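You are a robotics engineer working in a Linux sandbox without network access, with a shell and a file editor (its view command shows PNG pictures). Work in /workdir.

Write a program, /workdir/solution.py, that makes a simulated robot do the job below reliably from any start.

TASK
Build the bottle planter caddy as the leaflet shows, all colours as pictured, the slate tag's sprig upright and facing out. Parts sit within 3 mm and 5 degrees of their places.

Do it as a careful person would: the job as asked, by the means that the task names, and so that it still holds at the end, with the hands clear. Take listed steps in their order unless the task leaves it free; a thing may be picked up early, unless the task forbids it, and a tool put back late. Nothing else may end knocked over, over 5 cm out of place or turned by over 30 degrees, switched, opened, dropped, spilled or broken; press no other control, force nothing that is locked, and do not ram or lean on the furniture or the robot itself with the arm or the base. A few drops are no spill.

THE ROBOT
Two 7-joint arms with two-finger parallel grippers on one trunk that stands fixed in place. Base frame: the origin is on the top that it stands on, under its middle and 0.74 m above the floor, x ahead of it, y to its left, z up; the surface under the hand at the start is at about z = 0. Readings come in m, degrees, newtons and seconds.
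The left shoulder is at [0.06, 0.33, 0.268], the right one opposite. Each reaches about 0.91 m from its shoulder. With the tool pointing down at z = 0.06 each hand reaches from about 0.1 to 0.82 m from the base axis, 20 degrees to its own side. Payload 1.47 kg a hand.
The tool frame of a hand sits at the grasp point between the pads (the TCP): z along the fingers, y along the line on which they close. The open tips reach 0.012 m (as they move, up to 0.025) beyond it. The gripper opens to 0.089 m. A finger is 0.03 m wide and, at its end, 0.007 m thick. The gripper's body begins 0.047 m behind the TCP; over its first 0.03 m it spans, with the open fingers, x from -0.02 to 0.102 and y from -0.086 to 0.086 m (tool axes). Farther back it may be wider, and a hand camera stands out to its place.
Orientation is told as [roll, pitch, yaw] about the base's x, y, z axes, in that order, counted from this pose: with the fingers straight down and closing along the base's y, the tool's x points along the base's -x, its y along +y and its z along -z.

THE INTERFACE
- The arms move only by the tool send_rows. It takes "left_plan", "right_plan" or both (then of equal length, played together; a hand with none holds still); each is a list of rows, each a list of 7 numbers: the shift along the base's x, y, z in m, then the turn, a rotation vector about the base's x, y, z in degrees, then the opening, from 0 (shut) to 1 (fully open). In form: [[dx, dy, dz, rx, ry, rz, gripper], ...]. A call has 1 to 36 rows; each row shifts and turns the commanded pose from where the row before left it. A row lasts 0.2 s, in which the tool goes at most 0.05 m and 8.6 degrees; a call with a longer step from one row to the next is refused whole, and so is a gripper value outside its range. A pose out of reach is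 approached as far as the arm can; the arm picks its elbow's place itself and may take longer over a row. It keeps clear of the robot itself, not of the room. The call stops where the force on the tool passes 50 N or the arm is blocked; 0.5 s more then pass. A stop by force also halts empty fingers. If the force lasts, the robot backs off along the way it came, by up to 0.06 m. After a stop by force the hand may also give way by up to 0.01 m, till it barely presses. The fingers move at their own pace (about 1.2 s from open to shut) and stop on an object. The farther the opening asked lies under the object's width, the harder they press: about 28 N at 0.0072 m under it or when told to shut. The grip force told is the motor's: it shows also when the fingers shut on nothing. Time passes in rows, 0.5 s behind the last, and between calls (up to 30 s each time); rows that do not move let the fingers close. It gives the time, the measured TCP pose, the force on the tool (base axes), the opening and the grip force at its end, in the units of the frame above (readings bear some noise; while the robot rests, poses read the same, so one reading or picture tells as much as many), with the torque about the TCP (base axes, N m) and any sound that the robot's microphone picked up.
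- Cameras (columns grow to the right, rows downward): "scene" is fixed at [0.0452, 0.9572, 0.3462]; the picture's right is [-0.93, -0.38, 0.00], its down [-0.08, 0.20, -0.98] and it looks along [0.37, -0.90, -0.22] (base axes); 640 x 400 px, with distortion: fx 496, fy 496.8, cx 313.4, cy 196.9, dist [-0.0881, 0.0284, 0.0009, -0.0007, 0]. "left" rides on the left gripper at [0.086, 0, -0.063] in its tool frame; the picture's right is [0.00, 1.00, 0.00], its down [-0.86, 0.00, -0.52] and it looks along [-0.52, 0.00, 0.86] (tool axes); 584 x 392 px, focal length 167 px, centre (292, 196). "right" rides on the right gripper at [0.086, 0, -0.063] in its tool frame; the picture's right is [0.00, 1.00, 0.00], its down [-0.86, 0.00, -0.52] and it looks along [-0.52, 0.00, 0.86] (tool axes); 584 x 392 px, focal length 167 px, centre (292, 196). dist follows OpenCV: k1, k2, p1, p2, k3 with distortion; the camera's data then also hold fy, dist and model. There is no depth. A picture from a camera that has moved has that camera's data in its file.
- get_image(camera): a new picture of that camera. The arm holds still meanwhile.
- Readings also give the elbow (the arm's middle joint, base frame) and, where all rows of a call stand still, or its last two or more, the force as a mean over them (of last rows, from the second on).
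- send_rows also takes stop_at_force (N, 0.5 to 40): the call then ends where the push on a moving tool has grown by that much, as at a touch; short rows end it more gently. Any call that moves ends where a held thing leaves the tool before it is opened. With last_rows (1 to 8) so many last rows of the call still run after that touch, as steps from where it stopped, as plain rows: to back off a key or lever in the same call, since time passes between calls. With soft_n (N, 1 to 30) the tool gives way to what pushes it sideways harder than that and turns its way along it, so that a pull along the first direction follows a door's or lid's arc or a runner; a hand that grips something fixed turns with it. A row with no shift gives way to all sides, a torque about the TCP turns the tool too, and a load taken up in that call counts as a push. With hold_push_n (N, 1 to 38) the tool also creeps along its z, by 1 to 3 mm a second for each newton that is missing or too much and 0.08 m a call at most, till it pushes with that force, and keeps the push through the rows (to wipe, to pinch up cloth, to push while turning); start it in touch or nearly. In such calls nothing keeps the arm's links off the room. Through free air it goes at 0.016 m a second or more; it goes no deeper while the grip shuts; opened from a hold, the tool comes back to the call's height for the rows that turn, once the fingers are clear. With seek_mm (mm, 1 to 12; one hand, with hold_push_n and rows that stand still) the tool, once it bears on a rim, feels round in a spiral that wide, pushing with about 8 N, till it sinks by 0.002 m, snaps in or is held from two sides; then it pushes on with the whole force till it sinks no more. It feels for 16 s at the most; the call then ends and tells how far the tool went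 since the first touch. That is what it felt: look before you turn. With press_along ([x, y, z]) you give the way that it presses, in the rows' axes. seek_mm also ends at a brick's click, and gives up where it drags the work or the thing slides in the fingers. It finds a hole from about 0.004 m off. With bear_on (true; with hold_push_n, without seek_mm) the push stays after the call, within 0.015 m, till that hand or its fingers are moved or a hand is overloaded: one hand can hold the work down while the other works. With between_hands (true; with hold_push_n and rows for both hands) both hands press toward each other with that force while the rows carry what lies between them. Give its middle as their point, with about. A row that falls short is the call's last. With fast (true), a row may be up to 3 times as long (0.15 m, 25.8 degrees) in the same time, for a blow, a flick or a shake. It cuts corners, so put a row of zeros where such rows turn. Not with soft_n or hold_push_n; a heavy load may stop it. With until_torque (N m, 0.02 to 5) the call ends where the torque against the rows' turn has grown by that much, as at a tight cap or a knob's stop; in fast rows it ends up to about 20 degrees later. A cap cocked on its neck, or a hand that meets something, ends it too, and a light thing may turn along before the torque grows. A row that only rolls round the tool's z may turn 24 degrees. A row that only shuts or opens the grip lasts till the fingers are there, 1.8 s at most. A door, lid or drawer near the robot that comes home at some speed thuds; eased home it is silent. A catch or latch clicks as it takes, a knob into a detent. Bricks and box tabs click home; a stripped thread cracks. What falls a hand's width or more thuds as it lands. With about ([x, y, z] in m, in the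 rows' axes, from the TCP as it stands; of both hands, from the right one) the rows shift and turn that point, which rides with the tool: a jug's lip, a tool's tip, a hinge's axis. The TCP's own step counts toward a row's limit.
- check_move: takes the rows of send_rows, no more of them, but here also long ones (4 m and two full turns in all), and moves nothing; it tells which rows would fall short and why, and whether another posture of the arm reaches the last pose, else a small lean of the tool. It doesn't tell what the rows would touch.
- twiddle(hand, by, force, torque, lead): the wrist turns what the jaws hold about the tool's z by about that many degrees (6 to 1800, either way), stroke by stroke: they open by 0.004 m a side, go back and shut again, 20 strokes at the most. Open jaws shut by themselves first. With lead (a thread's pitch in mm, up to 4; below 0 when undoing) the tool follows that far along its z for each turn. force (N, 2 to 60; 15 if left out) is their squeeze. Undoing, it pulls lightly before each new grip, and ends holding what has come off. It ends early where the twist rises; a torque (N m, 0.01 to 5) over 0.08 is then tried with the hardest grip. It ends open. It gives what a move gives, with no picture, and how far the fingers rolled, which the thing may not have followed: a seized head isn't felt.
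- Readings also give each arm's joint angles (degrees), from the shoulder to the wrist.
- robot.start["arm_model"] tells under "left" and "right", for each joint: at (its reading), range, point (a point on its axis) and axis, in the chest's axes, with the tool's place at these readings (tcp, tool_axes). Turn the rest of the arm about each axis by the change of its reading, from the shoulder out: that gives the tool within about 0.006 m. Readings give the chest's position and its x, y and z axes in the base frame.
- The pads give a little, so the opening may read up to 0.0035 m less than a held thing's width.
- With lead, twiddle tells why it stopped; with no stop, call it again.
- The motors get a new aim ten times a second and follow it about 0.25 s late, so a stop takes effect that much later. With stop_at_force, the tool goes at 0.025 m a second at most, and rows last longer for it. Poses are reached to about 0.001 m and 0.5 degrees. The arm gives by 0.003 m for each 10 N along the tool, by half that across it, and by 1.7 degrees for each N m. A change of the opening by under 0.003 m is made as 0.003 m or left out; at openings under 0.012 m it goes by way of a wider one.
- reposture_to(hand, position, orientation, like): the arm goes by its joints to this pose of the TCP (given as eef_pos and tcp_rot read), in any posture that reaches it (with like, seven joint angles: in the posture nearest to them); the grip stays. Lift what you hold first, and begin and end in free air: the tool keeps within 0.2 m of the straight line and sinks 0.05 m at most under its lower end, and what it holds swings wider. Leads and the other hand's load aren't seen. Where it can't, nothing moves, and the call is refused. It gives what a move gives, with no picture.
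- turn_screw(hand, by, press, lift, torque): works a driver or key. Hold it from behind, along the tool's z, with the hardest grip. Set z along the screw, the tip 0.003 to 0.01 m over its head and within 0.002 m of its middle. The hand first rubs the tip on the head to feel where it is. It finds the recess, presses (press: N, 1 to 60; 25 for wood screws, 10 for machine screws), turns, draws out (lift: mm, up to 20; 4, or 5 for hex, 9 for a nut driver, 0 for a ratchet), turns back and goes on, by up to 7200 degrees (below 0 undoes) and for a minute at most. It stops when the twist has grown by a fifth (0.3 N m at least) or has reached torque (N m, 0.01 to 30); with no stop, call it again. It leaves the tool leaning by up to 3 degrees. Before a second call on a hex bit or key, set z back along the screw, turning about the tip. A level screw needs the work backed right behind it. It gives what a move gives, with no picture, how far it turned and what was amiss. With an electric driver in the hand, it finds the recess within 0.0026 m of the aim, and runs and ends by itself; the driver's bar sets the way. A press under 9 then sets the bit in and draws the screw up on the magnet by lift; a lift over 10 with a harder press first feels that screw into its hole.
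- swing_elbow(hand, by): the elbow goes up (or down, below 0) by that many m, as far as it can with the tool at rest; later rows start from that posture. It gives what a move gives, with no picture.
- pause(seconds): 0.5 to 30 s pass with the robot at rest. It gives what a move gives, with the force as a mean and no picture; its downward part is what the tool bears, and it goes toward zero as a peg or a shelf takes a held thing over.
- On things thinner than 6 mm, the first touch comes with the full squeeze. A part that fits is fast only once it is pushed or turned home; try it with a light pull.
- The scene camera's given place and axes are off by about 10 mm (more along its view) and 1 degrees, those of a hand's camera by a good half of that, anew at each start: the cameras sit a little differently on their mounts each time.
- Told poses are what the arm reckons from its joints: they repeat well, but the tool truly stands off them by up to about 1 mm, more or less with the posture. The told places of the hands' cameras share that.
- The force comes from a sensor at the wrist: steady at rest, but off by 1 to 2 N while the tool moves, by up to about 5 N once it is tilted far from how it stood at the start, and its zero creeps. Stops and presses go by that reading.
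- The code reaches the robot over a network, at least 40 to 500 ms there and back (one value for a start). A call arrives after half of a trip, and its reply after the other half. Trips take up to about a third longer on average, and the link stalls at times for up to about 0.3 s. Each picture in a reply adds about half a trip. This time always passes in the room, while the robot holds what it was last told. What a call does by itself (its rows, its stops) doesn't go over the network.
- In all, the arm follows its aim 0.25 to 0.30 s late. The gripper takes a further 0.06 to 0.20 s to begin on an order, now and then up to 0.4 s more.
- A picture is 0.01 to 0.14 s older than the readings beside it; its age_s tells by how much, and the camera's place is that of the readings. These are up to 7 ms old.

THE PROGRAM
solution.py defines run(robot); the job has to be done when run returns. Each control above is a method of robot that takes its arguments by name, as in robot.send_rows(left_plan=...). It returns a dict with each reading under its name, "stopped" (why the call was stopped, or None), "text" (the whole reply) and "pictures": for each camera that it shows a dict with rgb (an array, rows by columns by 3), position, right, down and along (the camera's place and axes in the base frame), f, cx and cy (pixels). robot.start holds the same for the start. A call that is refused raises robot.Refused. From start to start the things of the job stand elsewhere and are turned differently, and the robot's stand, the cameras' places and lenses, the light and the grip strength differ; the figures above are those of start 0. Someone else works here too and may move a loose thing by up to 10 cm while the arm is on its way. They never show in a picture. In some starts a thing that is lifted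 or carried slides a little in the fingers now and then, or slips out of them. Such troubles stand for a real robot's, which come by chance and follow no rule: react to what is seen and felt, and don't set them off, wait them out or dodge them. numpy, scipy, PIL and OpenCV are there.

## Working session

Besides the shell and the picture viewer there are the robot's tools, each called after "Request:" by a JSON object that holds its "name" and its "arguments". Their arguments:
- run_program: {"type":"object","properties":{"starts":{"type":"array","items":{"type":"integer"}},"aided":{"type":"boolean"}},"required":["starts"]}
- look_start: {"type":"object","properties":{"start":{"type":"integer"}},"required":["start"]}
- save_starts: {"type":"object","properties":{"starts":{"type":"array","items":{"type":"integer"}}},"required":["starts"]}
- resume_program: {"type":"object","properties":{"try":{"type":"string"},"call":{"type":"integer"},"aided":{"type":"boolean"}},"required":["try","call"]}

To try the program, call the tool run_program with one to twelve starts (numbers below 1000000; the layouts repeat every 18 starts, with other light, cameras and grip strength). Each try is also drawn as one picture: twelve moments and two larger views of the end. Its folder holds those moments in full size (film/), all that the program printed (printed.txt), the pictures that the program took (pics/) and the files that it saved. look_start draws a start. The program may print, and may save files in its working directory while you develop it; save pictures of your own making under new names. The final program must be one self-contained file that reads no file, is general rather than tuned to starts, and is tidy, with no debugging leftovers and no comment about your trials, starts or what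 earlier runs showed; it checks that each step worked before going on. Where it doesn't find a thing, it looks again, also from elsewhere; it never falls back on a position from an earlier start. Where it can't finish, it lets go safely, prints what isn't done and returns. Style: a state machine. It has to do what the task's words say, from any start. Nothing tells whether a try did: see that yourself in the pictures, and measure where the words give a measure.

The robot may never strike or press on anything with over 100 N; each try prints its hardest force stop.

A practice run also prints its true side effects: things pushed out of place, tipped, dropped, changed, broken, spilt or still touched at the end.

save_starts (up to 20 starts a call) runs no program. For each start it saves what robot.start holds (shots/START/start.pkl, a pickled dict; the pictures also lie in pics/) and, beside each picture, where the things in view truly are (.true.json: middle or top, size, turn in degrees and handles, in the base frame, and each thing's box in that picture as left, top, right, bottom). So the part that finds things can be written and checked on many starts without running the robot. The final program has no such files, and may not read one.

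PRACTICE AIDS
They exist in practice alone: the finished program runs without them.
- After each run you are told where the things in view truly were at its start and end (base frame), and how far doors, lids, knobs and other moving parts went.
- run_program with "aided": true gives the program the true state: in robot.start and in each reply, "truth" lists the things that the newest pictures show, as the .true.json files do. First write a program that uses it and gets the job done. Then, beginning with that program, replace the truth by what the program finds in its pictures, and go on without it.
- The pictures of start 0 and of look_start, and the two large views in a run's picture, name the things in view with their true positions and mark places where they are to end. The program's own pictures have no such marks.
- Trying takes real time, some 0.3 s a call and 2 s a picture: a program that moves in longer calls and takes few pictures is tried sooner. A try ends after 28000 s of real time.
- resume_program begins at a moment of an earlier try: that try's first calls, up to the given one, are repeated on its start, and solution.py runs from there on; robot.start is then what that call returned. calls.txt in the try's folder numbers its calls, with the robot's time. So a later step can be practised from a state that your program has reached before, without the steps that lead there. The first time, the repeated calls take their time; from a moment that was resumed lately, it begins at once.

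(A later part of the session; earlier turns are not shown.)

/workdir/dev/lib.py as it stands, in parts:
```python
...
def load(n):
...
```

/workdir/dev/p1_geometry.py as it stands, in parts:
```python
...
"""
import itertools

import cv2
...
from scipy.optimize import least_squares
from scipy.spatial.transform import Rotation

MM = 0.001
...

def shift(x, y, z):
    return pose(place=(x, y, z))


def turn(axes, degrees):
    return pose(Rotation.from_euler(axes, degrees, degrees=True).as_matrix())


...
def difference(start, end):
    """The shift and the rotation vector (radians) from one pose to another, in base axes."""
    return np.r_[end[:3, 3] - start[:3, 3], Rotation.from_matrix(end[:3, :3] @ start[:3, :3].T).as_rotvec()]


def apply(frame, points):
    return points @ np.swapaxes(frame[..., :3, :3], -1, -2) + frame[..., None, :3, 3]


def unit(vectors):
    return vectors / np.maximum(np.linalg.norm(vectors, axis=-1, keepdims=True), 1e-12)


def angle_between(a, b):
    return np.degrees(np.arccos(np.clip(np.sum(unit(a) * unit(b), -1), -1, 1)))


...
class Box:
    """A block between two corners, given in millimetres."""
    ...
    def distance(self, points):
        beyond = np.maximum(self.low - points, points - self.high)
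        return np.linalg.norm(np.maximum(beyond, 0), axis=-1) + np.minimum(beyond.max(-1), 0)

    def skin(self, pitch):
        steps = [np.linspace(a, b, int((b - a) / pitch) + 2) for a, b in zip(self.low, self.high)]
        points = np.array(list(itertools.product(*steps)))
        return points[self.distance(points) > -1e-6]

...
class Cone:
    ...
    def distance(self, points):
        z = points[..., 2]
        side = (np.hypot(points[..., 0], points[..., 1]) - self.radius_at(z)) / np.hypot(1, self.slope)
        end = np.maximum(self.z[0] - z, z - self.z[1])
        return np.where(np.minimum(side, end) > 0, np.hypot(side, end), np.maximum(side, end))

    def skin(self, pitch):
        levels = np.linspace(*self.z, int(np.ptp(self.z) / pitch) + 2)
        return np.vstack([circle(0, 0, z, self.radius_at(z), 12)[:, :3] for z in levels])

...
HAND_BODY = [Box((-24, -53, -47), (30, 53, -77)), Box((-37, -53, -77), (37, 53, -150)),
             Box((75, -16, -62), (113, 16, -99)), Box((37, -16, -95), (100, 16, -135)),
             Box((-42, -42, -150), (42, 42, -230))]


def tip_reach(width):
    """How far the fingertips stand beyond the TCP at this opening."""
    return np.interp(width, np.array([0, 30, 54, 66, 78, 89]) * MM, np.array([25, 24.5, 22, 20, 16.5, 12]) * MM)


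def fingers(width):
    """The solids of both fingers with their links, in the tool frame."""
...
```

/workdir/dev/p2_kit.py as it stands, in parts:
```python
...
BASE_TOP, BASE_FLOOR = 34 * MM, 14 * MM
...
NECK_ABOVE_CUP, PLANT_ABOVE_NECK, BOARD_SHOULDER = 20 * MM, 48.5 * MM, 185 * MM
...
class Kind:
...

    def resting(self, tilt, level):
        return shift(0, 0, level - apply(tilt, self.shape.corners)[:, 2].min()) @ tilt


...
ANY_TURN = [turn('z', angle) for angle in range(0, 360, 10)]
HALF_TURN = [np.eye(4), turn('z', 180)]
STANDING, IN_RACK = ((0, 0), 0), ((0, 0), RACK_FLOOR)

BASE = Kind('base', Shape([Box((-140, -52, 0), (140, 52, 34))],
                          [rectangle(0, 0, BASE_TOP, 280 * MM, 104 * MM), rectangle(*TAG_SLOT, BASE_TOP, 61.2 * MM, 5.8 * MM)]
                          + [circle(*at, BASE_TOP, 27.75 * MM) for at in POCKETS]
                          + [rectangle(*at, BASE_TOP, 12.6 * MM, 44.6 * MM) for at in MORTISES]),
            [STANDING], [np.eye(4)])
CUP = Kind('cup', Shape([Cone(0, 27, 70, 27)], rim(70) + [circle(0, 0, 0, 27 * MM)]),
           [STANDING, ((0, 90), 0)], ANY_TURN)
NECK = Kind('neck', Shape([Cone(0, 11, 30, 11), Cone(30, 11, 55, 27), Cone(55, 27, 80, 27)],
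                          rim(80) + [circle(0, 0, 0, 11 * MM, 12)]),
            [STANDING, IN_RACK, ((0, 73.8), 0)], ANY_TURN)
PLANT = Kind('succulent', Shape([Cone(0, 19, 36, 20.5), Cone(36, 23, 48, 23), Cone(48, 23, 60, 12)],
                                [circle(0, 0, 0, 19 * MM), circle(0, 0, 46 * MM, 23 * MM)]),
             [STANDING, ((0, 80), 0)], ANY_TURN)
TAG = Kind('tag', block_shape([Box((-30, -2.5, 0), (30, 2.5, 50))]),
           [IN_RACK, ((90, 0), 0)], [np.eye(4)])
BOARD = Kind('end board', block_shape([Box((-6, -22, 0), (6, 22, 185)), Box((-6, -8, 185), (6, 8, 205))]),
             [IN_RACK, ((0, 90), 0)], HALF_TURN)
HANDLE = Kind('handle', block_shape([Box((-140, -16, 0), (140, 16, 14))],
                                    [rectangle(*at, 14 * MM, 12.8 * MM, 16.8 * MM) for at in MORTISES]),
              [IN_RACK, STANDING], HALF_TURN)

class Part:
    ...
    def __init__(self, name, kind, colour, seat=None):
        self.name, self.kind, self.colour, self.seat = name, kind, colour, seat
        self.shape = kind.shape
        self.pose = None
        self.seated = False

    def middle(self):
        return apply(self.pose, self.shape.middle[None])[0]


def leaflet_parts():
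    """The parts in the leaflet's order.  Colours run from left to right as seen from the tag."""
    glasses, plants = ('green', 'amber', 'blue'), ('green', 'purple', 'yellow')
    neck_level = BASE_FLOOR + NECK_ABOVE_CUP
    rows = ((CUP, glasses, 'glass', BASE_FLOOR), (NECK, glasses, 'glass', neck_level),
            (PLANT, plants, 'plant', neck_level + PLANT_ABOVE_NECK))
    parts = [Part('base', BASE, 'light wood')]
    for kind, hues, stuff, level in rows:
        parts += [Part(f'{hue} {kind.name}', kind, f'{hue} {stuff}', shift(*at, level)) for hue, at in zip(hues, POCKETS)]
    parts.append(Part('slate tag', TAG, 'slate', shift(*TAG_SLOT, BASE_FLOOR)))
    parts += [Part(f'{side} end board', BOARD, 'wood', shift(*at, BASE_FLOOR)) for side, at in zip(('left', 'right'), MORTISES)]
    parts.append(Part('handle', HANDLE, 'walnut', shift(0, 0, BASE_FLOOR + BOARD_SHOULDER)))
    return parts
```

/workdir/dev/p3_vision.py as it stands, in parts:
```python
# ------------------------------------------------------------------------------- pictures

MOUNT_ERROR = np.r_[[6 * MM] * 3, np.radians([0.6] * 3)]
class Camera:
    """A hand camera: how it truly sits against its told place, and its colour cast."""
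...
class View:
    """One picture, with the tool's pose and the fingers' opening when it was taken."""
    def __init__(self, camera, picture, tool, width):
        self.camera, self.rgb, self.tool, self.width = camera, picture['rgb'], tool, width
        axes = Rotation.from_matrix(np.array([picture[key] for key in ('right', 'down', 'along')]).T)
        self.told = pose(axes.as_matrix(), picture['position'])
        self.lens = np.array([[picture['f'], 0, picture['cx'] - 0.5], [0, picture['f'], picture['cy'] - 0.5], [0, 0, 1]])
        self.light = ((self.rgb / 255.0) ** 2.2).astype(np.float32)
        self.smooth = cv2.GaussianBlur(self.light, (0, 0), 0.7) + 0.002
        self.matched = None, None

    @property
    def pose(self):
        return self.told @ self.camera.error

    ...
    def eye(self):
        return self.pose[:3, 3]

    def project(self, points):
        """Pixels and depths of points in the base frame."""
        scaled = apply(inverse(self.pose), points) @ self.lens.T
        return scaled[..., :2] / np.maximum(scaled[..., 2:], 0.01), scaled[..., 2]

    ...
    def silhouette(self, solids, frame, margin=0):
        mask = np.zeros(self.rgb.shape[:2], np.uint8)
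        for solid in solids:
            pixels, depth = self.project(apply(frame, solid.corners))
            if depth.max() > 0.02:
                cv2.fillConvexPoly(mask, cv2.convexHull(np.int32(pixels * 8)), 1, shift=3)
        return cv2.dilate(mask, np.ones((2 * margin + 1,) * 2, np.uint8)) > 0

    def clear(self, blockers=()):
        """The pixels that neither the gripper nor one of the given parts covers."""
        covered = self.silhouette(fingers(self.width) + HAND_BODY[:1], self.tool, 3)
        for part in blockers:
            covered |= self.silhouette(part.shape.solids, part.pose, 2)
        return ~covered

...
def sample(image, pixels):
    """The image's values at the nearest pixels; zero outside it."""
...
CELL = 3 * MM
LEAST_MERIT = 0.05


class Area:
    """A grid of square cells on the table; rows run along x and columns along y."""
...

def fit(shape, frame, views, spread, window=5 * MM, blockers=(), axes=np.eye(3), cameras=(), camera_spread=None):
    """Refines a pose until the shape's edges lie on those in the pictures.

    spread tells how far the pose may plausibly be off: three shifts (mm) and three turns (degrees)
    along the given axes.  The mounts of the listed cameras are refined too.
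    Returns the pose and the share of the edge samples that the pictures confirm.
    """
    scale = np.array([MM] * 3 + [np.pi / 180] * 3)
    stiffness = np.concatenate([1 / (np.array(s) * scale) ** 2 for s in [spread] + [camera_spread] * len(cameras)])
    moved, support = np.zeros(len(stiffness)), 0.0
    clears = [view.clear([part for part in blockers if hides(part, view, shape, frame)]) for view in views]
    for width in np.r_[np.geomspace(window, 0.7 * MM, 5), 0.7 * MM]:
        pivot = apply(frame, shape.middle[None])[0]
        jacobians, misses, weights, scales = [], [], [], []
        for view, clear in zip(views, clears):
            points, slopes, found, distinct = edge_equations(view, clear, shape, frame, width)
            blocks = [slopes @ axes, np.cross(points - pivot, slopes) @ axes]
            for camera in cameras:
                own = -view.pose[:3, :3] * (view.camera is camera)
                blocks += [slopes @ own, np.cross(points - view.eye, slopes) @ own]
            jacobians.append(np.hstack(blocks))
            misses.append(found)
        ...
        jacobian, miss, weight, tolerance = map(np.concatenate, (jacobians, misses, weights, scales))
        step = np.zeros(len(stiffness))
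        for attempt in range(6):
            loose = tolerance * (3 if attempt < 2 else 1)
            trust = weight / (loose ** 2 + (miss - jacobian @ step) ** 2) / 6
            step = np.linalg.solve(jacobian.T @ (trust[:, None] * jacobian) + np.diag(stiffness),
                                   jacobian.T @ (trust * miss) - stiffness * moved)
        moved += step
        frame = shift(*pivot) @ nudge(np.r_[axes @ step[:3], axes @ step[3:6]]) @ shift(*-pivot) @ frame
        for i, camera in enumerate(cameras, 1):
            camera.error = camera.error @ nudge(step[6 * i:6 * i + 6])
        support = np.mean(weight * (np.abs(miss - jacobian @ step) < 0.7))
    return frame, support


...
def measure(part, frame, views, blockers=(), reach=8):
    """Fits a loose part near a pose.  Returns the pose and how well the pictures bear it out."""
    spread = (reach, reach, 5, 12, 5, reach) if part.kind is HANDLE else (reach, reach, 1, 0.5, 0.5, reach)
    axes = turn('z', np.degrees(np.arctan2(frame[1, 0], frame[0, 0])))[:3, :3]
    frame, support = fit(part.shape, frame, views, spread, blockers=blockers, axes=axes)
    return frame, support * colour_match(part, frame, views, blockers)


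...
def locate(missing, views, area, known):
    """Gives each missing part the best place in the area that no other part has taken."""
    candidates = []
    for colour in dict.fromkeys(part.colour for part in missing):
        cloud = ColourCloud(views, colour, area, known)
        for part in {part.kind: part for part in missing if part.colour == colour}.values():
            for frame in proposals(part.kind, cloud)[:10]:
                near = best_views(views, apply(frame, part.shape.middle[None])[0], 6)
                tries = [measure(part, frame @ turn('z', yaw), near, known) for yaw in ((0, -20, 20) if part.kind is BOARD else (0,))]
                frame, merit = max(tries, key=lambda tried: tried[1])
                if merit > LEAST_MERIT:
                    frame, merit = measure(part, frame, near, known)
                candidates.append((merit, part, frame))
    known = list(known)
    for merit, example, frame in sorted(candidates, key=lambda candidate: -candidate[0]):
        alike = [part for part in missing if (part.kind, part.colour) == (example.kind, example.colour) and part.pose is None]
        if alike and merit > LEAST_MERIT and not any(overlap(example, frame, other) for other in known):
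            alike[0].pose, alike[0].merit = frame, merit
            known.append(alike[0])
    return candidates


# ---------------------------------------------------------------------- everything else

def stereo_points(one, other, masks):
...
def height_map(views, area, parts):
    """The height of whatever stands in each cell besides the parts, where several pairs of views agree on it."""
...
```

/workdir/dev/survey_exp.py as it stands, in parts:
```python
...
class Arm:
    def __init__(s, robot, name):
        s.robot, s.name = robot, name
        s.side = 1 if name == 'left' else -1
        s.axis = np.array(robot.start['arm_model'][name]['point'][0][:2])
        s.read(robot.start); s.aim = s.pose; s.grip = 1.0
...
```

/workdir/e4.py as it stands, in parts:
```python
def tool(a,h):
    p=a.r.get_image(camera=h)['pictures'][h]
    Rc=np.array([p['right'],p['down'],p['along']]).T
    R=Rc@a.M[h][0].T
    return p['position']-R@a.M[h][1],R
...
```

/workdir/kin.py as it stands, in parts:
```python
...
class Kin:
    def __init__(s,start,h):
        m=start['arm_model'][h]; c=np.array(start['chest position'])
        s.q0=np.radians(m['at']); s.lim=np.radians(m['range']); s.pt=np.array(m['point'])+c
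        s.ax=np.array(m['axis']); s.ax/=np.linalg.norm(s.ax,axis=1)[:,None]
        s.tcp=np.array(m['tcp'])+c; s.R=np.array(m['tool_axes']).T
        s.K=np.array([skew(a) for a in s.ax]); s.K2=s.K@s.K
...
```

```bash
cd /workdir/dev; cat > p4_scene.py <<'E'
# ------------------------------------------------------------------------------ the scene

BENCH = (-0.03, -0.55), (0.72, 1.0)
BACK_WALL = 0.76
ARM_FOOT_RADIUS = 66 * MM
TALLEST_LOOSE = 85 * MM


class Scene:
    """Everything that the hands must keep clear of: the parts, the arms' feet and a map of the rest."""

    def __init__(self, parts, feet):
        self.parts, self.feet = parts, feet
        self.area = Area((-0.15, -0.75), (0.8, 1.1), 6 * MM)
        self.gaps = np.ones((1, 1, 1), np.float32)

    def known(self, *besides):
        return [part for part in self.parts if part.pose is not None and part not in besides]

    def map_the_rest(self, views):
        heights = height_map(views, self.area, self.known())
        for x, y in self.feet:
            heights[np.hypot(self.area.x - x, self.area.y - y) < 0.11] = 0
        heights = np.maximum(heights, ndimage.maximum_filter(heights * (heights > 0.15), 5))
        empty = np.arange(75) * self.area.cell > heights[..., None] - (heights[..., None] == 0)
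        self.gaps = np.float32(ndimage.distance_transform_edt(empty, sampling=self.area.cell))

    def gap(self, points, *besides):
        """How far each point is from the nearest obstacle, up to 5 cm.

        The table and the arms' feet are known exactly, so a gap to them counts fivefold.
        """
        flat = points.reshape(-1, 3)
        gap = ndimage.map_coordinates(self.gaps, (flat - (*self.area.low, 0)).T / self.area.cell, order=1, mode='nearest')
        gap = np.minimum(np.minimum(gap, 0.05), np.minimum(5 * flat[:, 2], BACK_WALL - flat[:, 0]))
        for x, y in self.feet:
            gap = np.minimum(gap, 5 * np.maximum(np.hypot(flat[:, 0] - x, flat[:, 1] - y) - ARM_FOOT_RADIUS, flat[:, 2] - 0.2))
        for part in self.known(*besides):
            corners = apply(part.pose, part.shape.corners)
            near = np.arange(len(flat))
            for axis in (2, 1, 0):
                values = flat[near, axis]
                near = near[(values > corners[:, axis].min() - 0.05) & (values < corners[:, axis].max() + 0.05)]
            gap[near] = np.minimum(gap[near], part.shape.distance(apply(inverse(part.pose), flat[near])))
        return gap.reshape(points.shape[:-1])


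E
cat > p5_arm.py <<'E'
# -------------------------------------------------------------------------------- the arm

class Trouble(Exception):
    """A step did not go as planned."""


def resample(poses, length, degrees):
    """Evenly spaced poses along a path, without its first pose."""
    poses = np.array(poses)
    rotations = Rotation.from_matrix(poses[:, :3, :3])
    efforts = np.maximum(np.linalg.norm(np.diff(poses[:, :3, 3], axis=0), axis=1) / length,
                         np.degrees((rotations[1:] * rotations[:-1].inv()).magnitude()) / degrees)
    marks = np.r_[0, np.cumsum(efforts + 1e-9)]
    wanted = np.linspace(0, marks[-1], int(np.ceil(marks[-1])) + 1)[1:]
    return stack(Slerp(marks, rotations)(wanted), np.array([np.interp(wanted, marks, axis) for axis in poses[:, :3, 3].T]).T)


class Arm:
    """One arm.  Its stations are polar: radius and azimuth about its foot, height, the tool's
    spin against the azimuth (0 to 360 spans the wrist's range) and two angles of lean."""

    LONGEST = 0.635

    def __init__(self, robot, name):
        self.robot, self.name, self.side = robot, name, 1 if name == 'left' else -1
        self.shoulder = np.add(robot.start['arm_model'][name]['point'][0], robot.start['chest position'])
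        self.camera = Camera()
        self.opening = FULL_OPENING
        self.refused = []
        self.read(robot.start)

    def read(self, reply):
        self.pose = shift(*reply[f'{self.name}_eef_pos']) @ turn('xyz', reply[f'{self.name}_tcp_rot']) @ TOOL_DOWN
        self.width = reply[f'{self.name}_grip_width']
        self.force = np.array(reply[f'{self.name}_ft_force'])
        self.joints = np.array(reply[f'{self.name}_joint angles'])

    # Geometry

    def stations(self, poses, spin_near=180):
        offset = poses[:, :2, 3] - self.shoulder[:2]
        azimuth = np.degrees(np.arctan2(offset[:, 1], offset[:, 0]))
        local = Rotation.from_rotvec(np.outer(-azimuth, UP), degrees=True).as_matrix() @ (poses @ TOOL_DOWN)[:, :3, :3]
        lean = unit(np.cross(UP, local[:, :, 2])) * angle_between(UP, local[:, :, 2])[:, None]
        spun = Rotation.from_rotvec(-lean, degrees=True).as_matrix() @ local
        spin = (np.degrees(np.arctan2(spun[:, 1, 0], spun[:, 0, 0])) - spin_near + 180) % 360 + spin_near - 180
        return np.c_[np.linalg.norm(offset, axis=1), azimuth, poses[:, 2, 3], spin, lean[:, :2]]

    def poses(self, stations):
        radius, azimuth, height, spin, *lean = np.array(stations, float).T
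        swing, tilt, roll = (Rotation.from_rotvec(vectors, degrees=True) for vectors in
                             (np.outer(azimuth, UP), np.c_[lean[0], lean[1], 0 * spin], np.outer(spin, UP)))
        return stack(swing * tilt * roll, swing.apply(np.c_[radius, 0 * radius, height]) + (*self.shoulder[:2], 0)) @ TOOL_DOWN

    @property
    def station(self):
        return self.stations(self.pose[None], 180 + self.side * self.joints[6])[0]

    def wrists(self, poses):
        """Where the wrist's middle lies for these tool poses, with the elbow upright."""
        along = poses[:, :3, 2]
        flange = poses[:, :3, 3] - 0.247 * along
        inward = unit((self.shoulder - poses[:, :3, 3]) * (1, 1, 0))
        return flange + 0.076 * unit(inward - along * np.sum(inward * along, 1, keepdims=True))

    def within_reach(self, poses):
        """The poses, drawn in toward the shoulder where the arm is too short for them."""
        offset = self.wrists(poses) - self.shoulder
        excess = np.hypot(offset[:, 0], offset[:, 1]) - np.sqrt(np.maximum(self.LONGEST ** 2 - offset[:, 2] ** 2, 0))
        drawn = poses.copy()
        drawn[:, :3, 3] -= np.maximum(excess, 0)[:, None] * unit(offset * (1, 1, 0))
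        return drawn

    def sweep(self, start, end):
        """Closely spaced poses between two stations."""
        span = np.abs(np.subtract(end, start))
        count = int(max(span / (0.015, 2.5, 0.015, 6, 4, 4))) + 2
        return self.within_reach(self.poses(np.linspace(start, end, count)))

    # Motion

    def rows(self, poses):
        steps = [difference(before, after) for before, after in zip([self.pose, *poses], poses)]
        return [[*map(float, np.r_[step[:3], np.degrees(step[3:])]), float(self.opening / FULL_OPENING)] for step in steps]

    def can_follow(self, legs):
        """Asks the robot whether it could follow these legs from where it is.  Remembers where not."""
        poses = np.concatenate([resample(leg, 0.15, 35) for leg in legs])[:36]
        rows = np.array(self.rows(poses))
        allowed = (np.cumsum(np.linalg.norm(rows[:, :3], axis=1)) < 3.9) & (np.cumsum(np.linalg.norm(rows[:, 3:6], axis=1)) < 700)
        text = self.robot.check_move(**{f'{self.name}_plan': rows[allowed].tolist()})['text']
        short = re.search(r'short: rows? (\d+)', text)
        if short:
            self.refused.append(poses[int(short.group(1)) - 1])
        return not short

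    def send(self, path, step, **options):
        """Follows a path from the present pose.  Returns why the robot stopped, if it did."""
        rows = self.rows(resample([self.pose, *path], step, 7))
        for first in range(0, len(rows), 36):
            reply = self.robot.send_rows(**{f'{self.name}_plan': rows[first:first + 36]}, **options)
            self.read(reply)
            if reply['stopped']:
                return reply['stopped']
        return None

    def move(self, path, step=40 * MM, **options):
        """Follows a path to its end."""
        stopped = self.send(path, step, **options)
        miss = difference(self.pose, path[-1])
        if stopped or np.linalg.norm(miss[:3]) > 6 * MM or np.linalg.norm(miss[3:]) > np.radians(3):
            self.refused.append(path[-1])
            raise Trouble(f'the {self.name} hand did not arrive ({stopped or "out of reach"})')

    def settle(self, goal, point=np.eye(4), tolerance=0.3 * MM):
        """Corrects the pose until a point that rides with the tool is where the goal puts it."""
        for _ in range(4):
            miss = difference(self.pose @ point, goal @ point)
            if np.linalg.norm(miss[:2]) < tolerance and abs(miss[2]) < MM and np.linalg.norm(miss[3:]) < np.radians(0.4):
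                break
            self.move([goal], 5 * MM)

    def open_to(self, opening):
        self.opening = float(np.clip(opening, 0, FULL_OPENING))
        self.send([self.pose], MM)

    def look(self):
        picture = self.robot.get_image(camera=self.name)['pictures'][self.name]
        return View(self.camera, picture, self.pose, self.width)


E
cat > p6_plan.py <<'E'
# ------------------------------------------------------------------------------- planning

BITE = 10 * MM
TRAVEL_GAP = 22 * MM


class Grip:
    """A way to hold a part: the tool's pose in the part's frame and the fingers' opening before they shut."""

    def __init__(self, hold, lean, play):
        contact, yaw, self.width, self.cost = np.array(hold[0]) * MM, hold[1], hold[2] * MM, hold[3]
        self.tool = shift(*contact) @ turn('z', yaw) @ turn('y', lean) @ TOOL_DOWN @ shift(0, 0, BITE - tip_reach(self.width))
        self.opening = min(self.width + 2 * play, FULL_OPENING)
        self.cost += 0.5 * (play < 5 * MM)


def grips(kind):
    """The grips at which only the pads touch the part."""
    every = [Grip(hold, lean, play) for hold in kind.holds for lean in hold[4] for play in (8 * MM, 4 * MM)]
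    return [grip for grip in every if kind.shape.distance(apply(grip.tool, BODY_SKIN)).min() > 8 * MM]


def pose_costs(scene, arm, tools, opening, *besides):
    """How awkward each tool pose is for the arm; infinite where it is out of reach or not clear."""
    stations, wrists = arm.stations(tools), arm.wrists(tools)
    lean, stretch = np.hypot(*stations[:, 4:].T), np.linalg.norm(wrists - arm.shoulder, axis=1)
    possible = (lean < 55) & (np.abs(tools[:, 2, 1]) < 0.6) & (stretch > 0.09) & (stretch < arm.LONGEST) & (np.abs(stations[:, 1]) < 130)
    gaps = np.zeros((len(tools), 1))
    if possible.any():
        found = scene.gap(apply(tools[possible], hand_skin(opening)), *besides)
        gaps = np.zeros((len(tools), found.shape[1]))
        gaps[possible] = found
    least = np.minimum(gaps.min(1), scene.gap(wrists, *besides) - 0.045 + 0.015)
    to_other = np.hypot(tools[:, 0, 3] - arm.shoulder[0], tools[:, 1, 3] + arm.shoulder[1])
    excesses = (lean / 30, (np.abs(stations[:, 3] - 180) - 140) / 35, (stretch - 0.58) / 0.05, (0.2 - stretch) / 0.05,
                (0.32 - to_other) / 0.1, (15 * MM - least) / (7 * MM))
    costs = np.sum(np.maximum(excesses, 0) ** 2, axis=0) + 10 * np.mean(np.maximum(1 - gaps / 0.03, 0), axis=1)
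    for refused in arm.refused:
        apart = np.linalg.norm(tools[:, :2, 3] - refused[:2, 3], axis=1) / 0.08
        costs += 3 * np.exp(-apart ** 2 - np.sum((tools[:, :3, :3] - refused[:3, :3]) ** 2, axis=(1, 2)) / 0.3)
    return np.where(possible & (least > 1.5 * MM), costs, np.inf)


class Transfer:
    """One way to bring a part to its goal: the arm, the grip, and which twins of the part are taken and set down."""

    def __init__(self, cost, arm, grip, taken, placed):
        self.cost, self.arm, self.grip, self.taken, self.placed = cost, arm, grip, taken, placed


def transfers(scene, arms, part, start, goal):
    """The best transfer for each arm and grip, cheapest first."""
    found, twins = [], part.kind.twins
    for arm, grip in itertools.product(arms, grips(part.kind)):
        picks, places = start @ twins @ grip.tool, goal @ twins @ grip.tool
        if min(picks[:, 2, 2].min(), places[:, 2, 2].min()) > -0.57 or max(picks[:, 2, 2].min(), places[:, 2, 2].min()) > -0.57:
            continue
        pick_costs = pose_costs(scene, arm, picks, grip.opening, part) + 20 * (picks[:, 2, 1] * part.kind.round) ** 2
        if np.isinf(pick_costs).all():
            continue
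        pick_spins, place_spins = arm.stations(picks)[:, 3], arm.stations(places)[:, 3]
        costs = ((pick_costs + np.abs(pick_spins - arm.station[3]) / 500)[:, None] + np.abs(pick_spins[:, None] - place_spins) / 500
                 + pose_costs(scene, arm, places, grip.width + RELEASE_PLAY, part))
        taken, placed = np.unravel_index(costs.argmin(), costs.shape)
        if np.isfinite(costs.min()):
            found.append(Transfer(costs.min() + grip.cost + 0.5 * (arm is not arms[0]), arm, grip, twins[taken], twins[placed]))
    return sorted(found, key=lambda transfer: transfer.cost)


def route(scene, arm, start, goal, skin, *besides):
    """The lowest clear way between two stations, as legs up, across and down; None if there is none."""
    lowest = max(start[2], goal[2])
    for height, inward in itertools.product(np.arange(lowest, max(lowest + 0.01, 0.46), 0.02), (False, True)):
        corners = np.array([start, start, (start + goal) / 2, goal, goal])
        corners[1:4, 2] = height
        corners[2, 0] = 0.33 if inward else corners[2, 0]
        up, first, second, down = (arm.sweep(a, b) for a, b in zip(corners, corners[1:]))
        across = np.concatenate([first, second])
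        points = apply(across, skin)
        if (points[..., 2].min() > TALLEST_LOOSE + 10 * MM and scene.gap(points, *besides).min() > TRAVEL_GAP
                and scene.gap(arm.wrists(across), *besides).min() > 0.049
                and all(scene.gap(apply(leg, skin), *besides).min() > 0 for leg in (up[1:], down[:-1]))):
            return [leg for leg in (up, across, down) if np.ptp(leg, axis=0).max() > MM]
    return None


E
grep -n "holds\|class Kind" -n p2_kit.py
```

```text
27:class Kind:
```

```bash
cd /workdir/dev; python3 - <<'E'
s=open('p1_geometry.py').read()
s=s.replace("import itertools\n","import copy\nimport functools\nimport itertools\nimport re\n").replace("import Rotation\n","import Rotation, Slerp\n")
s=s.replace('''def shift(x, y, z):''','''def stack(rotations, places):
    result = np.tile(np.eye(4), (len(places), 1, 1))
    result[:, :3, :3], result[:, :3, 3] = rotations.as_matrix(), places
    return result


def shift(x, y, z):''')
s=s.replace('''             Box((-42, -42, -150), (42, 42, -230))]
''','''             Box((-42, -42, -150), (42, 42, -230))]
BODY_SKIN = np.vstack([solid.skin(pitch * MM) for solid, pitch in zip(HAND_BODY, (12, 16, 12, 16, 25))])
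''')
s=s.rstrip('\n')+'''


@functools.lru_cache(maxsize=None)
def hand_skin(width):
    return np.vstack([BODY_SKIN] + [solid.skin(9 * MM) for solid in fingers(width)])


'''
open('p1_geometry.py','w').write(s)

s=open('p2_kit.py').read()
i=s.index('class Kind:');j=s.index('    def resting')
s=s[:i]+'''class Kind:
    """What the parts of one kind share.

    rests: the stable poses (a tilt and the level it stands on), before any turn about the vertical.
    twins: the turns that leave the part looking the same.
    holds: where the pads may take it: their middle (mm), the tool's yaw, the part's width there (mm),
           a cost, and the angles by which the tool may lean about the line on which the pads close.
    depth: how far it sinks into its seat.
    """

    def __init__(self, name, shape, rests, twins, holds, depth):
        self.name, self.shape, self.twins, self.holds, self.depth = name, shape, np.array(twins), holds, depth
        self.rests = [self.resting(turn('xy', tilt), level) for tilt, level in rests]
        self.round = len(twins) > 4

'''+s[j:]
s=s.replace("STANDING, IN_RACK =","ANY_LEAN = (0, -10, 10, -20, 20, -30, 30, -40, 40, -50, 50)\nSTANDING, IN_RACK =")
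s=s.replace("            [STANDING], [np.eye(4)])","            [STANDING], [np.eye(4)], [((x, 8, 28), yaw, 23, 0, (0,)) for x in (-35, 35) for yaw in (-90, 90)], 0)")
s=s.replace("[STANDING, ((0, 90), 0)], ANY_TURN)","[STANDING, ((0, 90), 0)], ANY_TURN, [((0, 0, 52), 0, 54, 0, ANY_LEAN)], BASE_TOP - BASE_FLOOR)")
s=s.replace("((0, 73.8), 0)], ANY_TURN)","((0, 73.8), 0)], ANY_TURN, [((0, 0, 68), 0, 54, 0, ANY_LEAN)], 70 * MM - NECK_ABOVE_CUP)")
s=s.replace("((0, 80), 0)], ANY_TURN)","((0, 80), 0)], ANY_TURN, [((0, 0, 48), 0, 50, 0, ANY_LEAN)], 80 * MM - PLANT_ABOVE_NECK)")
s=s.replace("[IN_RACK, ((90, 0), 0)], [np.eye(4)])","[IN_RACK, ((90, 0), 0)], [np.eye(4)],\n           [((0, y, 41), 90, 60, 0, range(-10, -36, -5)) for y in (0, -5)], BASE_TOP - BASE_FLOOR)")
s=s.replace("[IN_RACK, ((0, 90), 0)], HALF_TURN)","[IN_RACK, ((0, 90), 0)], HALF_TURN,\n             [((0, 0, 160), 90, 12, 0, ANY_LEAN[:5]), ((0, 0, 165), 0, 44, 0.5, ANY_LEAN)], BASE_TOP - BASE_FLOOR)")
s=s.replace("[IN_RACK, STANDING], HALF_TURN)","[IN_RACK, STANDING], HALF_TURN, [((-35, 0, 14), 0, 32, 0, (0,))], 20 * MM)")
s=s.replace('''        self.pose = None
        self.seated = False
''','''        self.pose = self.last_seen = None
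        self.merit, self.tries, self.seated = 0.0, 0, False
''')
s=s.replace('''

def leaflet_parts''','''
    def top(self):
        return apply(self.pose, self.shape.corners)[:, 2].max()

    def lose(self):
        self.last_seen, self.pose, self.seated = self.middle(), None, False


def leaflet_parts''')
open('p2_kit.py','w').write(s)

s=open('p3_vision.py').read()
s=s.replace("        self.matched = None, None\n","        self.matched = None, None\n        self.load = ()\n")
s=s.replace('''        """The pixels that neither the gripper nor one of the given parts covers."""
        covered = self.silhouette(fingers(self.width) + HAND_BODY[:1], self.tool, 3)
        for part in blockers:''','''        """The pixels that neither the gripper, its load nor one of the given parts covers."""
        covered = self.silhouette(fingers(self.width) + HAND_BODY[:1], self.tool, 3)
        for part in (*self.load, *blockers):''')
s=s.replace("blockers=(), axes=np.eye(3), cameras=(), camera_spread=None):","blockers=(), about=None, cameras=()):")
s=s.replace('''    along the given axes.  The mounts of the listed cameras are refined too.''','''    in the frame `about`, by default a level one in the shape's middle.  The mounts of the listed
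    cameras are refined too.''')
s=s.replace('''    scale = np.array([MM] * 3 + [np.pi / 180] * 3)
    stiffness = np.concatenate([1 / (np.array(s) * scale) ** 2 for s in [spread] + [camera_spread] * len(cameras)])
''','''    if about is None:
        about = shift(*apply(frame, shape.middle[None])[0]) @ turn('z', np.degrees(np.arctan2(frame[1, 0], frame[0, 0])))
    axes, pivot = about[:3, :3], about[:3, 3]
    stiffness = np.concatenate([np.multiply(spread, [MM] * 3 + [np.pi / 180] * 3)] + [MOUNT_ERROR / 2] * len(cameras)) ** -2
''')
s=s.replace("        pivot = apply(frame, shape.middle[None])[0]\n        jacobians","        jacobians")
s=s.replace("shift(*-pivot) @ frame\n","shift(*-pivot) @ frame\n        pivot = pivot + axes @ step[:3]\n")
s=s.replace('''    axes = turn('z', np.degrees(np.arctan2(frame[1, 0], frame[0, 0])))[:3, :3]
    frame, support = fit(part.shape, frame, views, spread, blockers=blockers, axes=axes)''','''    frame, support = fit(part.shape, frame, views, spread, blockers=blockers)''')
s=s.replace('''                tries = [measure(part, frame @ turn('z', yaw), near, known) for yaw in ((0, -20, 20) if part.kind is BOARD else (0,))]
''','''                tries = [measure(part, frame @ doubt, near, known) for doubt in [np.eye(4), *DOUBTS.get(part.kind, ())]]
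''')
s=s.replace("LEAST_MERIT = 0.05\n","LEAST_MERIT = 0.06\nDOUBTS = {BASE: [shift(0, 16 * MM, 0) @ turn('z', 180)], BOARD: [turn('z', -20), turn('z', 20)]}\n")
s=s.replace("if alike and merit > LEAST_MERIT and not any","if alike and merit > max(LEAST_MERIT, 0.4 * alike[0].merit) and not any")
s=s.replace("            alike[0].pose, alike[0].merit = frame, merit\n","            alike[0].pose, alike[0].merit = frame, alike[0].merit or merit\n")
s=s.replace('''# ---------------------------------------------------------------------- everything else
''','''def sprig_shows(frame, view):
    """Whether light marks stand out on the upper part of the tag's front face."""
    face = apply(frame, np.mgrid[-16:17, -2.5:-2:1, 28:45].reshape(3, -1).T * MM)
    shades = np.log(sample(view.smooth, view.project(face)[0]).mean(1) + 1e-3)
    return np.percentile(shades, 85) - np.percentile(shades, 15) > 0.5


# ---------------------------------------------------------------------- everything else
''')
open('p3_vision.py','w').write(s.rstrip('\n')+'\n\n\n')
s=open('p2_kit.py').read();open('p2_kit.py','w').write(s.rstrip('\n')+'\n\n\n')
s=open('p6_plan.py').read()
s=s.replace("BITE = 10 * MM\n","BITE = 10 * MM\nRELEASE_PLAY = 9 * MM\n")
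s=s.replace("if min(picks[:, 2, 2].min(), places[:, 2, 2].min()) > -0.57 or max(picks","if max(picks").replace("- 0.045 + 0.015)","- 0.03)")
open('p6_plan.py','w').write(s)
E
cat > t9.py <<'E'
from lib import *
import lib
class R: pass
def setup(n):
    st,cams,V,T=load(n);r=R();r.start=st
    arms=[Arm(r,'left'),Arm(r,'right')];parts=leaflet_parts()
    for p,f in zip(parts,pickle.load(open(f'/workdir/tmp/poses{n}.pkl','rb'))): p.pose=f
    if parts[10].pose[0,1]<0: parts[10].pose=parts[10].pose@turn('z',180)
    sc=Scene(parts,[a.shoulder[:2] for a in arms]);H=np.zeros(sc.area.counts);h=np.load(f'/workdir/tmp/H{n}.npy');H[:h.shape[0],25:25+h.shape[1]]=h
    lib.height_map=lambda *a:H;sc.map_the_rest([])
    return arms,parts,sc
if __name__=='__main__':
  for n in map(int,sys.argv[1:]):
    arms,parts,sc=setup(n);out=[];t0=time.time()
    for p in parts[1:]:
        goal=parts[0].pose@p.seat;tr=transfers(sc,arms,p,p.pose,goal)
        if not tr: out.append(p.name+' NONE')
        else:
            t=tr[0];a=t.arm;s=a.stations(np.array([p.pose@t.taken@t.grip.tool,goal@t.placed@t.grip.tool]))
            out.append('%s %s%.1f l%.0f/%.0f s%.0f/%.0f'%(''.join(w[:2] for w in p.name.split()),a.name[0],t.cost,*np.hypot(s[:,4],s[:,5]),*s[:,3]))
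            if a is not arms[0]: arms.reverse()
        p.pose=goal
    print(n,'%.0fs'%(time.time()-t0),' | '.join(out),flush=True)
E
export OMP_NUM_THREADS=1; (python3 t9.py 0 1 2 3 4 5 6 7 8 > ../tmp/o1 2>&1 & python3 t9.py 9 10 11 12 13 14 15 16 17 > ../tmp/o2 2>&1; wait); cat ../tmp/o1 ../tmp/o2
```

```text
0 8s grcu l0.1 l0/0 s37/37 | amcu l0.2 l0/0 s48/120 | blcu l2.7 l31/30 s176/279 | grne l0.7 l0/0 s84/87 | amne l2.6 l20/20 s170/140 | blne l0.8 l0/0 s65/100 | grsu r2.4 l0/0 s62/59 | pusu r2.5 l10/10 s187/185 | yesu r1.5 l0/0 s283/232 | slta l5.4 l21/20 s70/215 | leenbo r1.4 l0/0 s174/214 | rienbo r0.2 l0/0 s265/290 | ha r0.3 l2/0 s239/204
1 10s grcu l1.0 l21/20 s39/42 | amcu l0.3 l0/0 s40/130 | blcu l0.3 l0/0 s90/136 | grne l0.9 l0/0 s74/83 | amne l2.7 l20/20 s167/161 | blne l0.9 l1/0 s38/126 | grsu l1.3 l0/0 s41/43 | pusu l1.4 l0/0 s105/111 | yesu l2.3 l0/0 s86/116 | slta l3.5 l10/10 s70/57 | leenbo r1.5 l1/0 s174/205 | rienbo r0.3 l1/0 s264/314 | ha r0.6 l0/0 s224/210
2 9s grcu l0.6 l10/10 s38/45 | amcu l0.3 l0/0 s42/124 | blcu l2.5 l31/30 s167/162 | grne l0.8 l0/0 s42/75 | amne l1.5 l10/10 s156/155 | blne l0.8 l1/0 s41/121 | grsu l2.0 l10/10 s101/105 | pusu l1.5 l1/0 s72/104 | yesu l2.3 l1/0 s162/161 | slate tag NONE | leenbo l0.9 l10/10 s58/118 | rienbo l0.5 l0/0 s153/236 | ha l0.8 l1/0 s126/139
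3 8s grcu l0.4 l11/10 s34/37 | amcu l0.3 l1/0 s41/135 | blcu l0.3 l0/0 s84/140 | grne l0.8 l1/0 s66/88 | amne l2.5 l21/20 s166/165 | blne l2.5 l20/20 s165/160 | grsu l1.4 l0/0 s74/78 | pusu l1.5 l0/0 s98/115 | yesu r2.8 l10/10 s78/70 | slta l9.3 l20/20 s73/63 | leenbo l1.0 l0/0 s66/131 | rienbo l0.6 l10/10 s150/64 | ha l0.7 l4/0 s311/323
4 6s grcu l0.3 l9/10 s259/228 | amcu l0.6 l10/10 s292/240 | blcu l0.4 l10/10 s271/232 | grne l1.0 l0/0 s271/268 | amne l1.0 l0/0 s269/270 | blne l0.8 l0/0 s265/263 | grsu l1.3 l0/0 s270/268 | pusu l2.5 l10/10 s190/240 | yesu l2.3 l10/10 s214/222 | slta l7.2 l10/10 s30/180 | leenbo l0.8 l0/0 s204/119 | rienbo l0.2 l0/0 s289/332 | ha l0.0 l1/0 s261/262
5 8s grcu l2.1 l20/20 s173/174 | amcu l0.8 l10/10 s36/114 | blcu l0.3 l1/0 s123/123 | grne l0.7 l1/0 s55/63 | amne l1.4 l10/10 s36/114 | blne l0.9 l1/0 s61/113 | grsu l1.3 l0/0 s45/43 | pusu l1.5 l0/0 s47/94 | yesu l1.5 l1/0 s78/103 | slta l8.0 l25/25 s67/41 | leenbo l0.8 l0/0 s54/104 | rienbo l0.4 l0/0 s150/229 | ha l2.8 l5/0 s105/130
6 6s grcu l0.2 l0/0 s254/250 | amcu l0.1 l0/0 s275/285 | blcu l0.1 l0/0 s279/296 | grne l0.6 l0/0 s267/270 | amne l0.7 l0/0 s270/275 | blne l1.1 l10/10 s314/316 | grsu l2.9 l10/10 s183/190 | pusu l2.4 l10/10 s185/145 | yesu l1.3 l1/0 s271/276 | slate tag NONE | leenbo l0.8 l0/0 s202/268 | rienbo l0.2 l0/0 s288/224 | ha l0.5 l2/0 s77/122
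7 9s grcu l1.1 l20/20 s39/40 | amcu l0.2 l0/0 s46/105 | blcu l0.5 l10/10 s41/116 | grne l0.7 l1/0 s42/51 | amne l0.8 l0/0 s69/95 | blne l3.0 l20/20 s166/147 | grsu l1.6 l0/0 s161/161 | pusu l1.5 l0/0 s103/105 | yesu l1.5 l0/0 s109/106 | slta r8.3 l31/30 s314/290 | leenbo l1.2 l0/0 s54/90 | rienbo l0.4 l0/0 s139/224 | ha l0.2 l1/0 s116/122
8 9s grcu l0.1 l1/0 s39/41 | amcu l0.2 l0/0 s100/129 | blcu l2.4 l30/30 s163/165 | grne l1.0 l1/0 s81/81 | amne l1.2 l9/10 s146/149 | blne l0.9 l1/0 s87/125 | grsu r2.7 l10/10 s329/320 | pusu r1.5 l0/0 s278/244 | yesu r1.5 l0/0 s290/250 | slta l4.8 l15/15 s67/55 | leenbo l1.2 l10/10 s62/126 | rienbo r0.8 l0/0 s259/315 | ha r0.4 l2/0 s220/211
9 9s grcu l0.1 l1/0 s40/40 | amcu l0.2 l0/0 s102/121 | blcu l0.5 l10/10 s140/139 | grne l0.7 l0/0 s55/70 | amne l2.7 l20/20 s163/151 | blne l2.5 l10/10 s165/159 | grsu l1.3 l0/0 s39/40 | pusu l1.4 l0/0 s45/101 | yesu l1.9 l0/0 s67/108 | slta l6.7 l24/25 s67/48 | leenbo l0.7 l0/0 s60/111 | rienbo l0.5 l0/0 s143/54 | ha l0.9 l2/0 s286/307
10 9s grcu l2.3 l20/20 s176/174 | amcu l0.1 l1/0 s40/51 | blcu l0.3 l10/10 s46/50 | grne l0.6 l0/0 s40/44 | amne l0.7 l0/0 s44/51 | blne l1.0 l10/10 s40/40 | grsu l1.5 l0/0 s34/44 | pusu l2.8 l0/0 s44/41 | yesu l1.3 l0/0 s43/40 | slta l5.9 l15/15 s77/155 | leenbo r1.8 l0/0 s179/105 | rienbo r0.3 l0/0 s269/222 | ha r0.6 l4/0 s225/124
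11 8s grcu l0.1 l0/0 s43/40 | amcu l0.2 l0/0 s61/121 | blcu l0.3 l1/0 s46/128 | grne l2.8 l20/20 s177/170 | amne l0.8 l0/0 s106/111 | blne l1.2 l10/10 s124/129 | grsu l1.3 l1/0 s45/50 | pusu l1.4 l0/0 s110/111 | yesu r2.8 l10/10 s63/65 | slta l5.3 l19/20 s67/48 | leenbo l0.7 l0/0 s60/111 | rienbo l0.6 l0/0 s145/234 | ha l0.9 l0/0 s166/136
12 8s grcu l0.1 l0/0 s34/38 | amcu l0.3 l0/0 s165/155 | blcu l1.3 l20/20 s34/149 | grne l0.9 l0/0 s87/88 | amne l0.8 l0/0 s69/125 | blne l2.6 l20/20 s171/170 | grsu r2.4 l0/0 s98/96 | pusu r2.2 l10/10 s203/201 | yesu r1.5 l0/0 s280/258 | slta l7.0 l15/15 s70/61 | leenbo r1.5 l0/0 s174/212 | rienbo r0.3 l0/0 s264/323 | handle NONE
13 7s grcu l0.2 l1/0 s324/320 | amcu l0.2 l0/0 s287/284 | blcu l2.6 l30/30 s188/147 | grne l0.7 l1/0 s324/320 | amne l0.7 l0/0 s313/314 | blne l0.7 l1/0 s321/316 | grsu l2.6 l1/0 s316/320 | pusu l2.3 l10/10 s334/315 | yesu l1.4 l0/0 s321/316 | slta r7.8 l9/10 s320/287 | leenbo l1.3 l0/0 s236/268 | rienbo l0.3 l0/0 s320/224 | ha l0.2 l5/0 s317/288
14 8s grcu l0.1 l1/0 s47/43 | amcu l1.5 l20/20 s184/161 | blcu l0.4 l0/0 s130/136 | grne l0.7 l0/0 s47/83 | amne l5.9 l34/40 s163/140 | blne l1.2 l10/10 s39/136 | grsu r1.8 l0/0 s41/42 | pusu r2.8 l10/10 s179/187 | yesu r1.4 l0/0 s37/43 | slta l7.3 l20/20 s70/57 | leenbo r1.4 l0/0 s175/208 | rienbo r0.3 l0/0 s85/138 | ha r2.7 l1/0 s49/39
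15 8s grcu l0.1 l0/0 s41/38 | amcu l0.4 l1/0 s39/127 | blcu l0.4 l0/0 s125/134 | grne l0.8 l0/0 s68/78 | amne l2.5 l20/20 s158/158 | blne l3.3 l21/20 s167/165 | grsu l1.3 l0/0 s38/38 | pusu l3.5 l20/20 s171/168 | yesu l1.6 l0/0 s46/114 | slta l3.5 l11/10 s76/55 | leenbo l1.3 l0/0 s68/120 | rienbo l0.5 l0/0 s152/239 | ha l0.3 l2/0 s119/142
16 6s grcu l0.5 l10/10 s260/192 | amcu l0.5 l10/10 s275/311 | blcu l0.2 l0/0 s274/295 | grne l1.2 l10/10 s286/221 | amne l1.0 l0/0 s273/280 | blne l0.7 l0/0 s281/285 | grsu l1.5 l0/0 s275/272 | pusu l3.0 l10/10 s180/141 | yesu l2.0 l10/10 s322/316 | slate tag NONE | leenbo l0.7 l0/0 s203/257 | rienbo l0.2 l0/0 s288/225 | ha l0.2 l0/0 s237/282
17 7s grcu l0.1 l0/0 s324/321 | amcu l1.5 l20/20 s324/316 | blcu l0.1 l0/0 s317/316 | grne l2.7 l20/20 s323/322 | amne l0.7 l0/0 s314/315 | blne l0.7 l0/0 s317/316 | grsu l1.4 l0/0 s322/321 | pusu l3.2 l10/10 s326/315 | yesu l1.4 l0/0 s289/286 | slta r3.7 l10/10 s310/291 | leenbo l1.3 l0/0 s233/270 | rienbo l0.2 l0/0 s316/224 | ha l0.1 l1/0 s296/289
```

```bash
cd /workdir/dev; cat > t10.py <<'E'
from t9 import *
for a in sys.argv[1:]:
    n,k=map(int,a.split(':'));arms,parts,sc=setup(n);p=parts[k]
    for q in parts[1:k]: q.pose=parts[0].pose@q.seat
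    print('==',n,p.name)
    for g in grips(p.kind):
        if g.cost<.4 and k==10: continue
        o=[]
        for T,op in((p.pose@g.tool,g.opening),(parts[0].pose@p.seat@g.tool,g.width+RELEASE_PLAY)):
            sk=hand_skin(op);P=apply(T,sk);d=sc.gap(P,p);i=d.argmin()
            o.append('%5.1f at tool%s z%.0f %s'%(d[i]*1e3,np.round(sk[i]*1e3),P[i,2]*1e3,np.array([pose_costs(sc,ar,T[None],op,p)[0] for ar in arms])))
        print('%.0f'%angle_between(g.tool[:3,2],-UP),*o,sep=' | ')
E
python3 t10.py 2:10 6:10 3:10 12:13
```

```text
== 2 slate tag
10 |   0.3 at tool[  9. -80. -45.] z108 [inf inf] |   7.3 at tool[-24.  -6. -47.] z117 [2.54 2.54]
15 |   0.0 at tool[  9. -80. -37.] z98 [inf inf] |   9.3 at tool[15. 34. 19.] z44 [1.86 1.86]
20 |   0.0 at tool[  9. -80. -37.] z96 [inf inf] |   8.2 at tool[15. 34. 19.] z43 [2.12 2.12]
25 |   0.0 at tool[  3. -80. -37.] z96 [inf inf] |   7.3 at tool[ 15. -42.  19.] z42 [2.49 2.48]
30 |   0.0 at tool[ -3. -80. -37.] z97 [inf inf] |   6.5 at tool[ 15. -34.  19.] z41 [2.97 2.95]
35 |   0.0 at tool[ -9. -80. -37.] z98 [inf inf] |   5.7 at tool[15. 34. 19.] z41 [3.53 3.49]
10 |   0.0 at tool[  9. -80. -37.] z100 [inf inf] |  10.9 at tool[-24.  -6. -57.] z127 [1.33 1.33]
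15 |   0.0 at tool[  3. -80. -37.] z99 [inf inf] |  10.3 at tool[15. 34. 19.] z44 [1.38 1.38]
20 |   0.0 at tool[  3. -80. -37.] z98 [inf inf] |   8.9 at tool[15. 42. 19.] z43 [1.72 1.72]
25 |   0.0 at tool[ -3. -80. -37.] z99 [inf inf] |   7.6 at tool[ 15. -34.  19.] z42 [2.21 2.2 ]
30 |   0.0 at tool[ -9. -80. -37.] z100 [inf inf] |   6.5 at tool[ 15. -34.  19.] z41 [2.81 2.78]
35 |   0.0 at tool[ -9. -80. -37.] z98 [inf inf] |   5.7 at tool[15. 42. 19.] z41 [3.44 3.39]
== 6 slate tag
10 |   0.0 at tool[ -9. -80. -45.] z110 [inf inf] |   7.3 at tool[-24.   6. -47.] z116 [4.96  inf]
15 |   0.1 at tool[ -9. -80. -37.] z102 [inf inf] |   9.3 at tool[15. 34. 19.] z43 [5.45  inf]
20 |   0.5 at tool[-16. -63. -37.] z104 [inf inf] |   8.2 at tool[15. 34. 19.] z42 [6.87  inf]
25 |   2.1 at tool[-16. -63. -31.] z98 [8.06 5.27] |   7.3 at tool[15. 34. 19.] z41 [inf inf]
30 |   2.0 at tool[ 15. -46.   7.] z49 [8.98 5.54] |   6.5 at tool[15. 42. 19.] z41 [inf inf]
35 |   1.7 at tool[ 15. -46.   7.] z48 [9.72 5.97] |   5.7 at tool[15. 34. 19.] z40 [inf inf]
10 |   0.1 at tool[ -9. -80. -37.] z102 [inf inf] |  10.9 at tool[-24.   6. -57.] z126 [3.97  inf]
15 |   0.1 at tool[ 15. -42.  19.] z42 [inf inf] |  10.3 at tool[15. 34. 19.] z43 [5.22  inf]
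20 |   0.5 at tool[ 15. -42.  19.] z41 [inf inf] |   8.9 at tool[15. 42. 19.] z42 [inf inf]
25 |   0.9 at tool[ 15. -42.  19.] z40 [inf inf] |   7.6 at tool[15. 34. 19.] z41 [inf inf]
30 |   0.9 at tool[  8. -46.   7.] z53 [inf inf] |   6.5 at tool[15. 34. 19.] z41 [inf inf]
35 |   0.9 at tool[  8. -46.   7.] z52 [inf inf] |   5.7 at tool[15. 34. 19.] z40 [inf inf]
== 3 slate tag
10 |   0.0 at tool[ -9. -80. -54.] z119 [inf inf] |   7.3 at tool[-24.  -6. -47.] z116 [2.54 2.54]
15 |   0.0 at tool[ -9. -80. -45.] z110 [inf inf] |   9.3 at tool[15. 34. 19.] z43 [1.87 1.87]
20 |   0.2 at tool[-16. -63. -37.] z103 [inf inf] |   8.2 at tool[ 15. -42.  19.] z42 [2.15 2.15]
25 |   1.1 at tool[-16. -63. -31.] z98 [inf inf] |   7.3 at tool[15. 34. 19.] z41 [2.56 2.56]
30 |   3.6 at tool[-16. -63. -31.] z97 [5.84  inf] |   5.5 at tool[113.  -5. -99.] z93 [3.45 3.45]
35 | -25.1 at tool[  42.  -42. -190.] z195 [inf inf] |   2.7 at tool[113.  -5. -99.] z80 [5.03 5.03]
10 |   0.0 at tool[ -9. -80. -54.] z119 [inf inf] |  10.9 at tool[-24.  -6. -57.] z126 [1.33 1.33]
15 |   0.3 at tool[-16. -63. -37.] z103 [inf inf] |  10.3 at tool[15. 34. 19.] z43 [1.39 1.39]
20 |   1.8 at tool[-16. -63. -31.] z98 [6.37  inf] |   8.9 at tool[ 15. -34.  19.] z42 [1.77 1.77]
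25 |   3.7 at tool[15. 42. 19.] z39 [5.58  inf] |   6.8 at tool[113.  -5. -99.] z106 [2.57 2.57]
30 |  -0.4 at tool[ 100.  -16. -135.] z131 [inf inf] |   0.5 at tool[113.  -5. -99.] z93 [inf inf]
35 | -42.3 at tool[  42.  -42. -170.] z179 [inf inf] |   0.0 at tool[113. -16. -99.] z80 [inf inf]
== 12 handle
0 | -17.7 at tool[ -9.  70. -50.] z53 [inf inf] |  50.0 at tool[-24. -53. -77.] z305 [0. 0.]
0 | -17.3 at tool[ -9.  66. -58.] z62 [inf inf] |  50.0 at tool[-24. -53. -77.] z305 [0. 0.]
```

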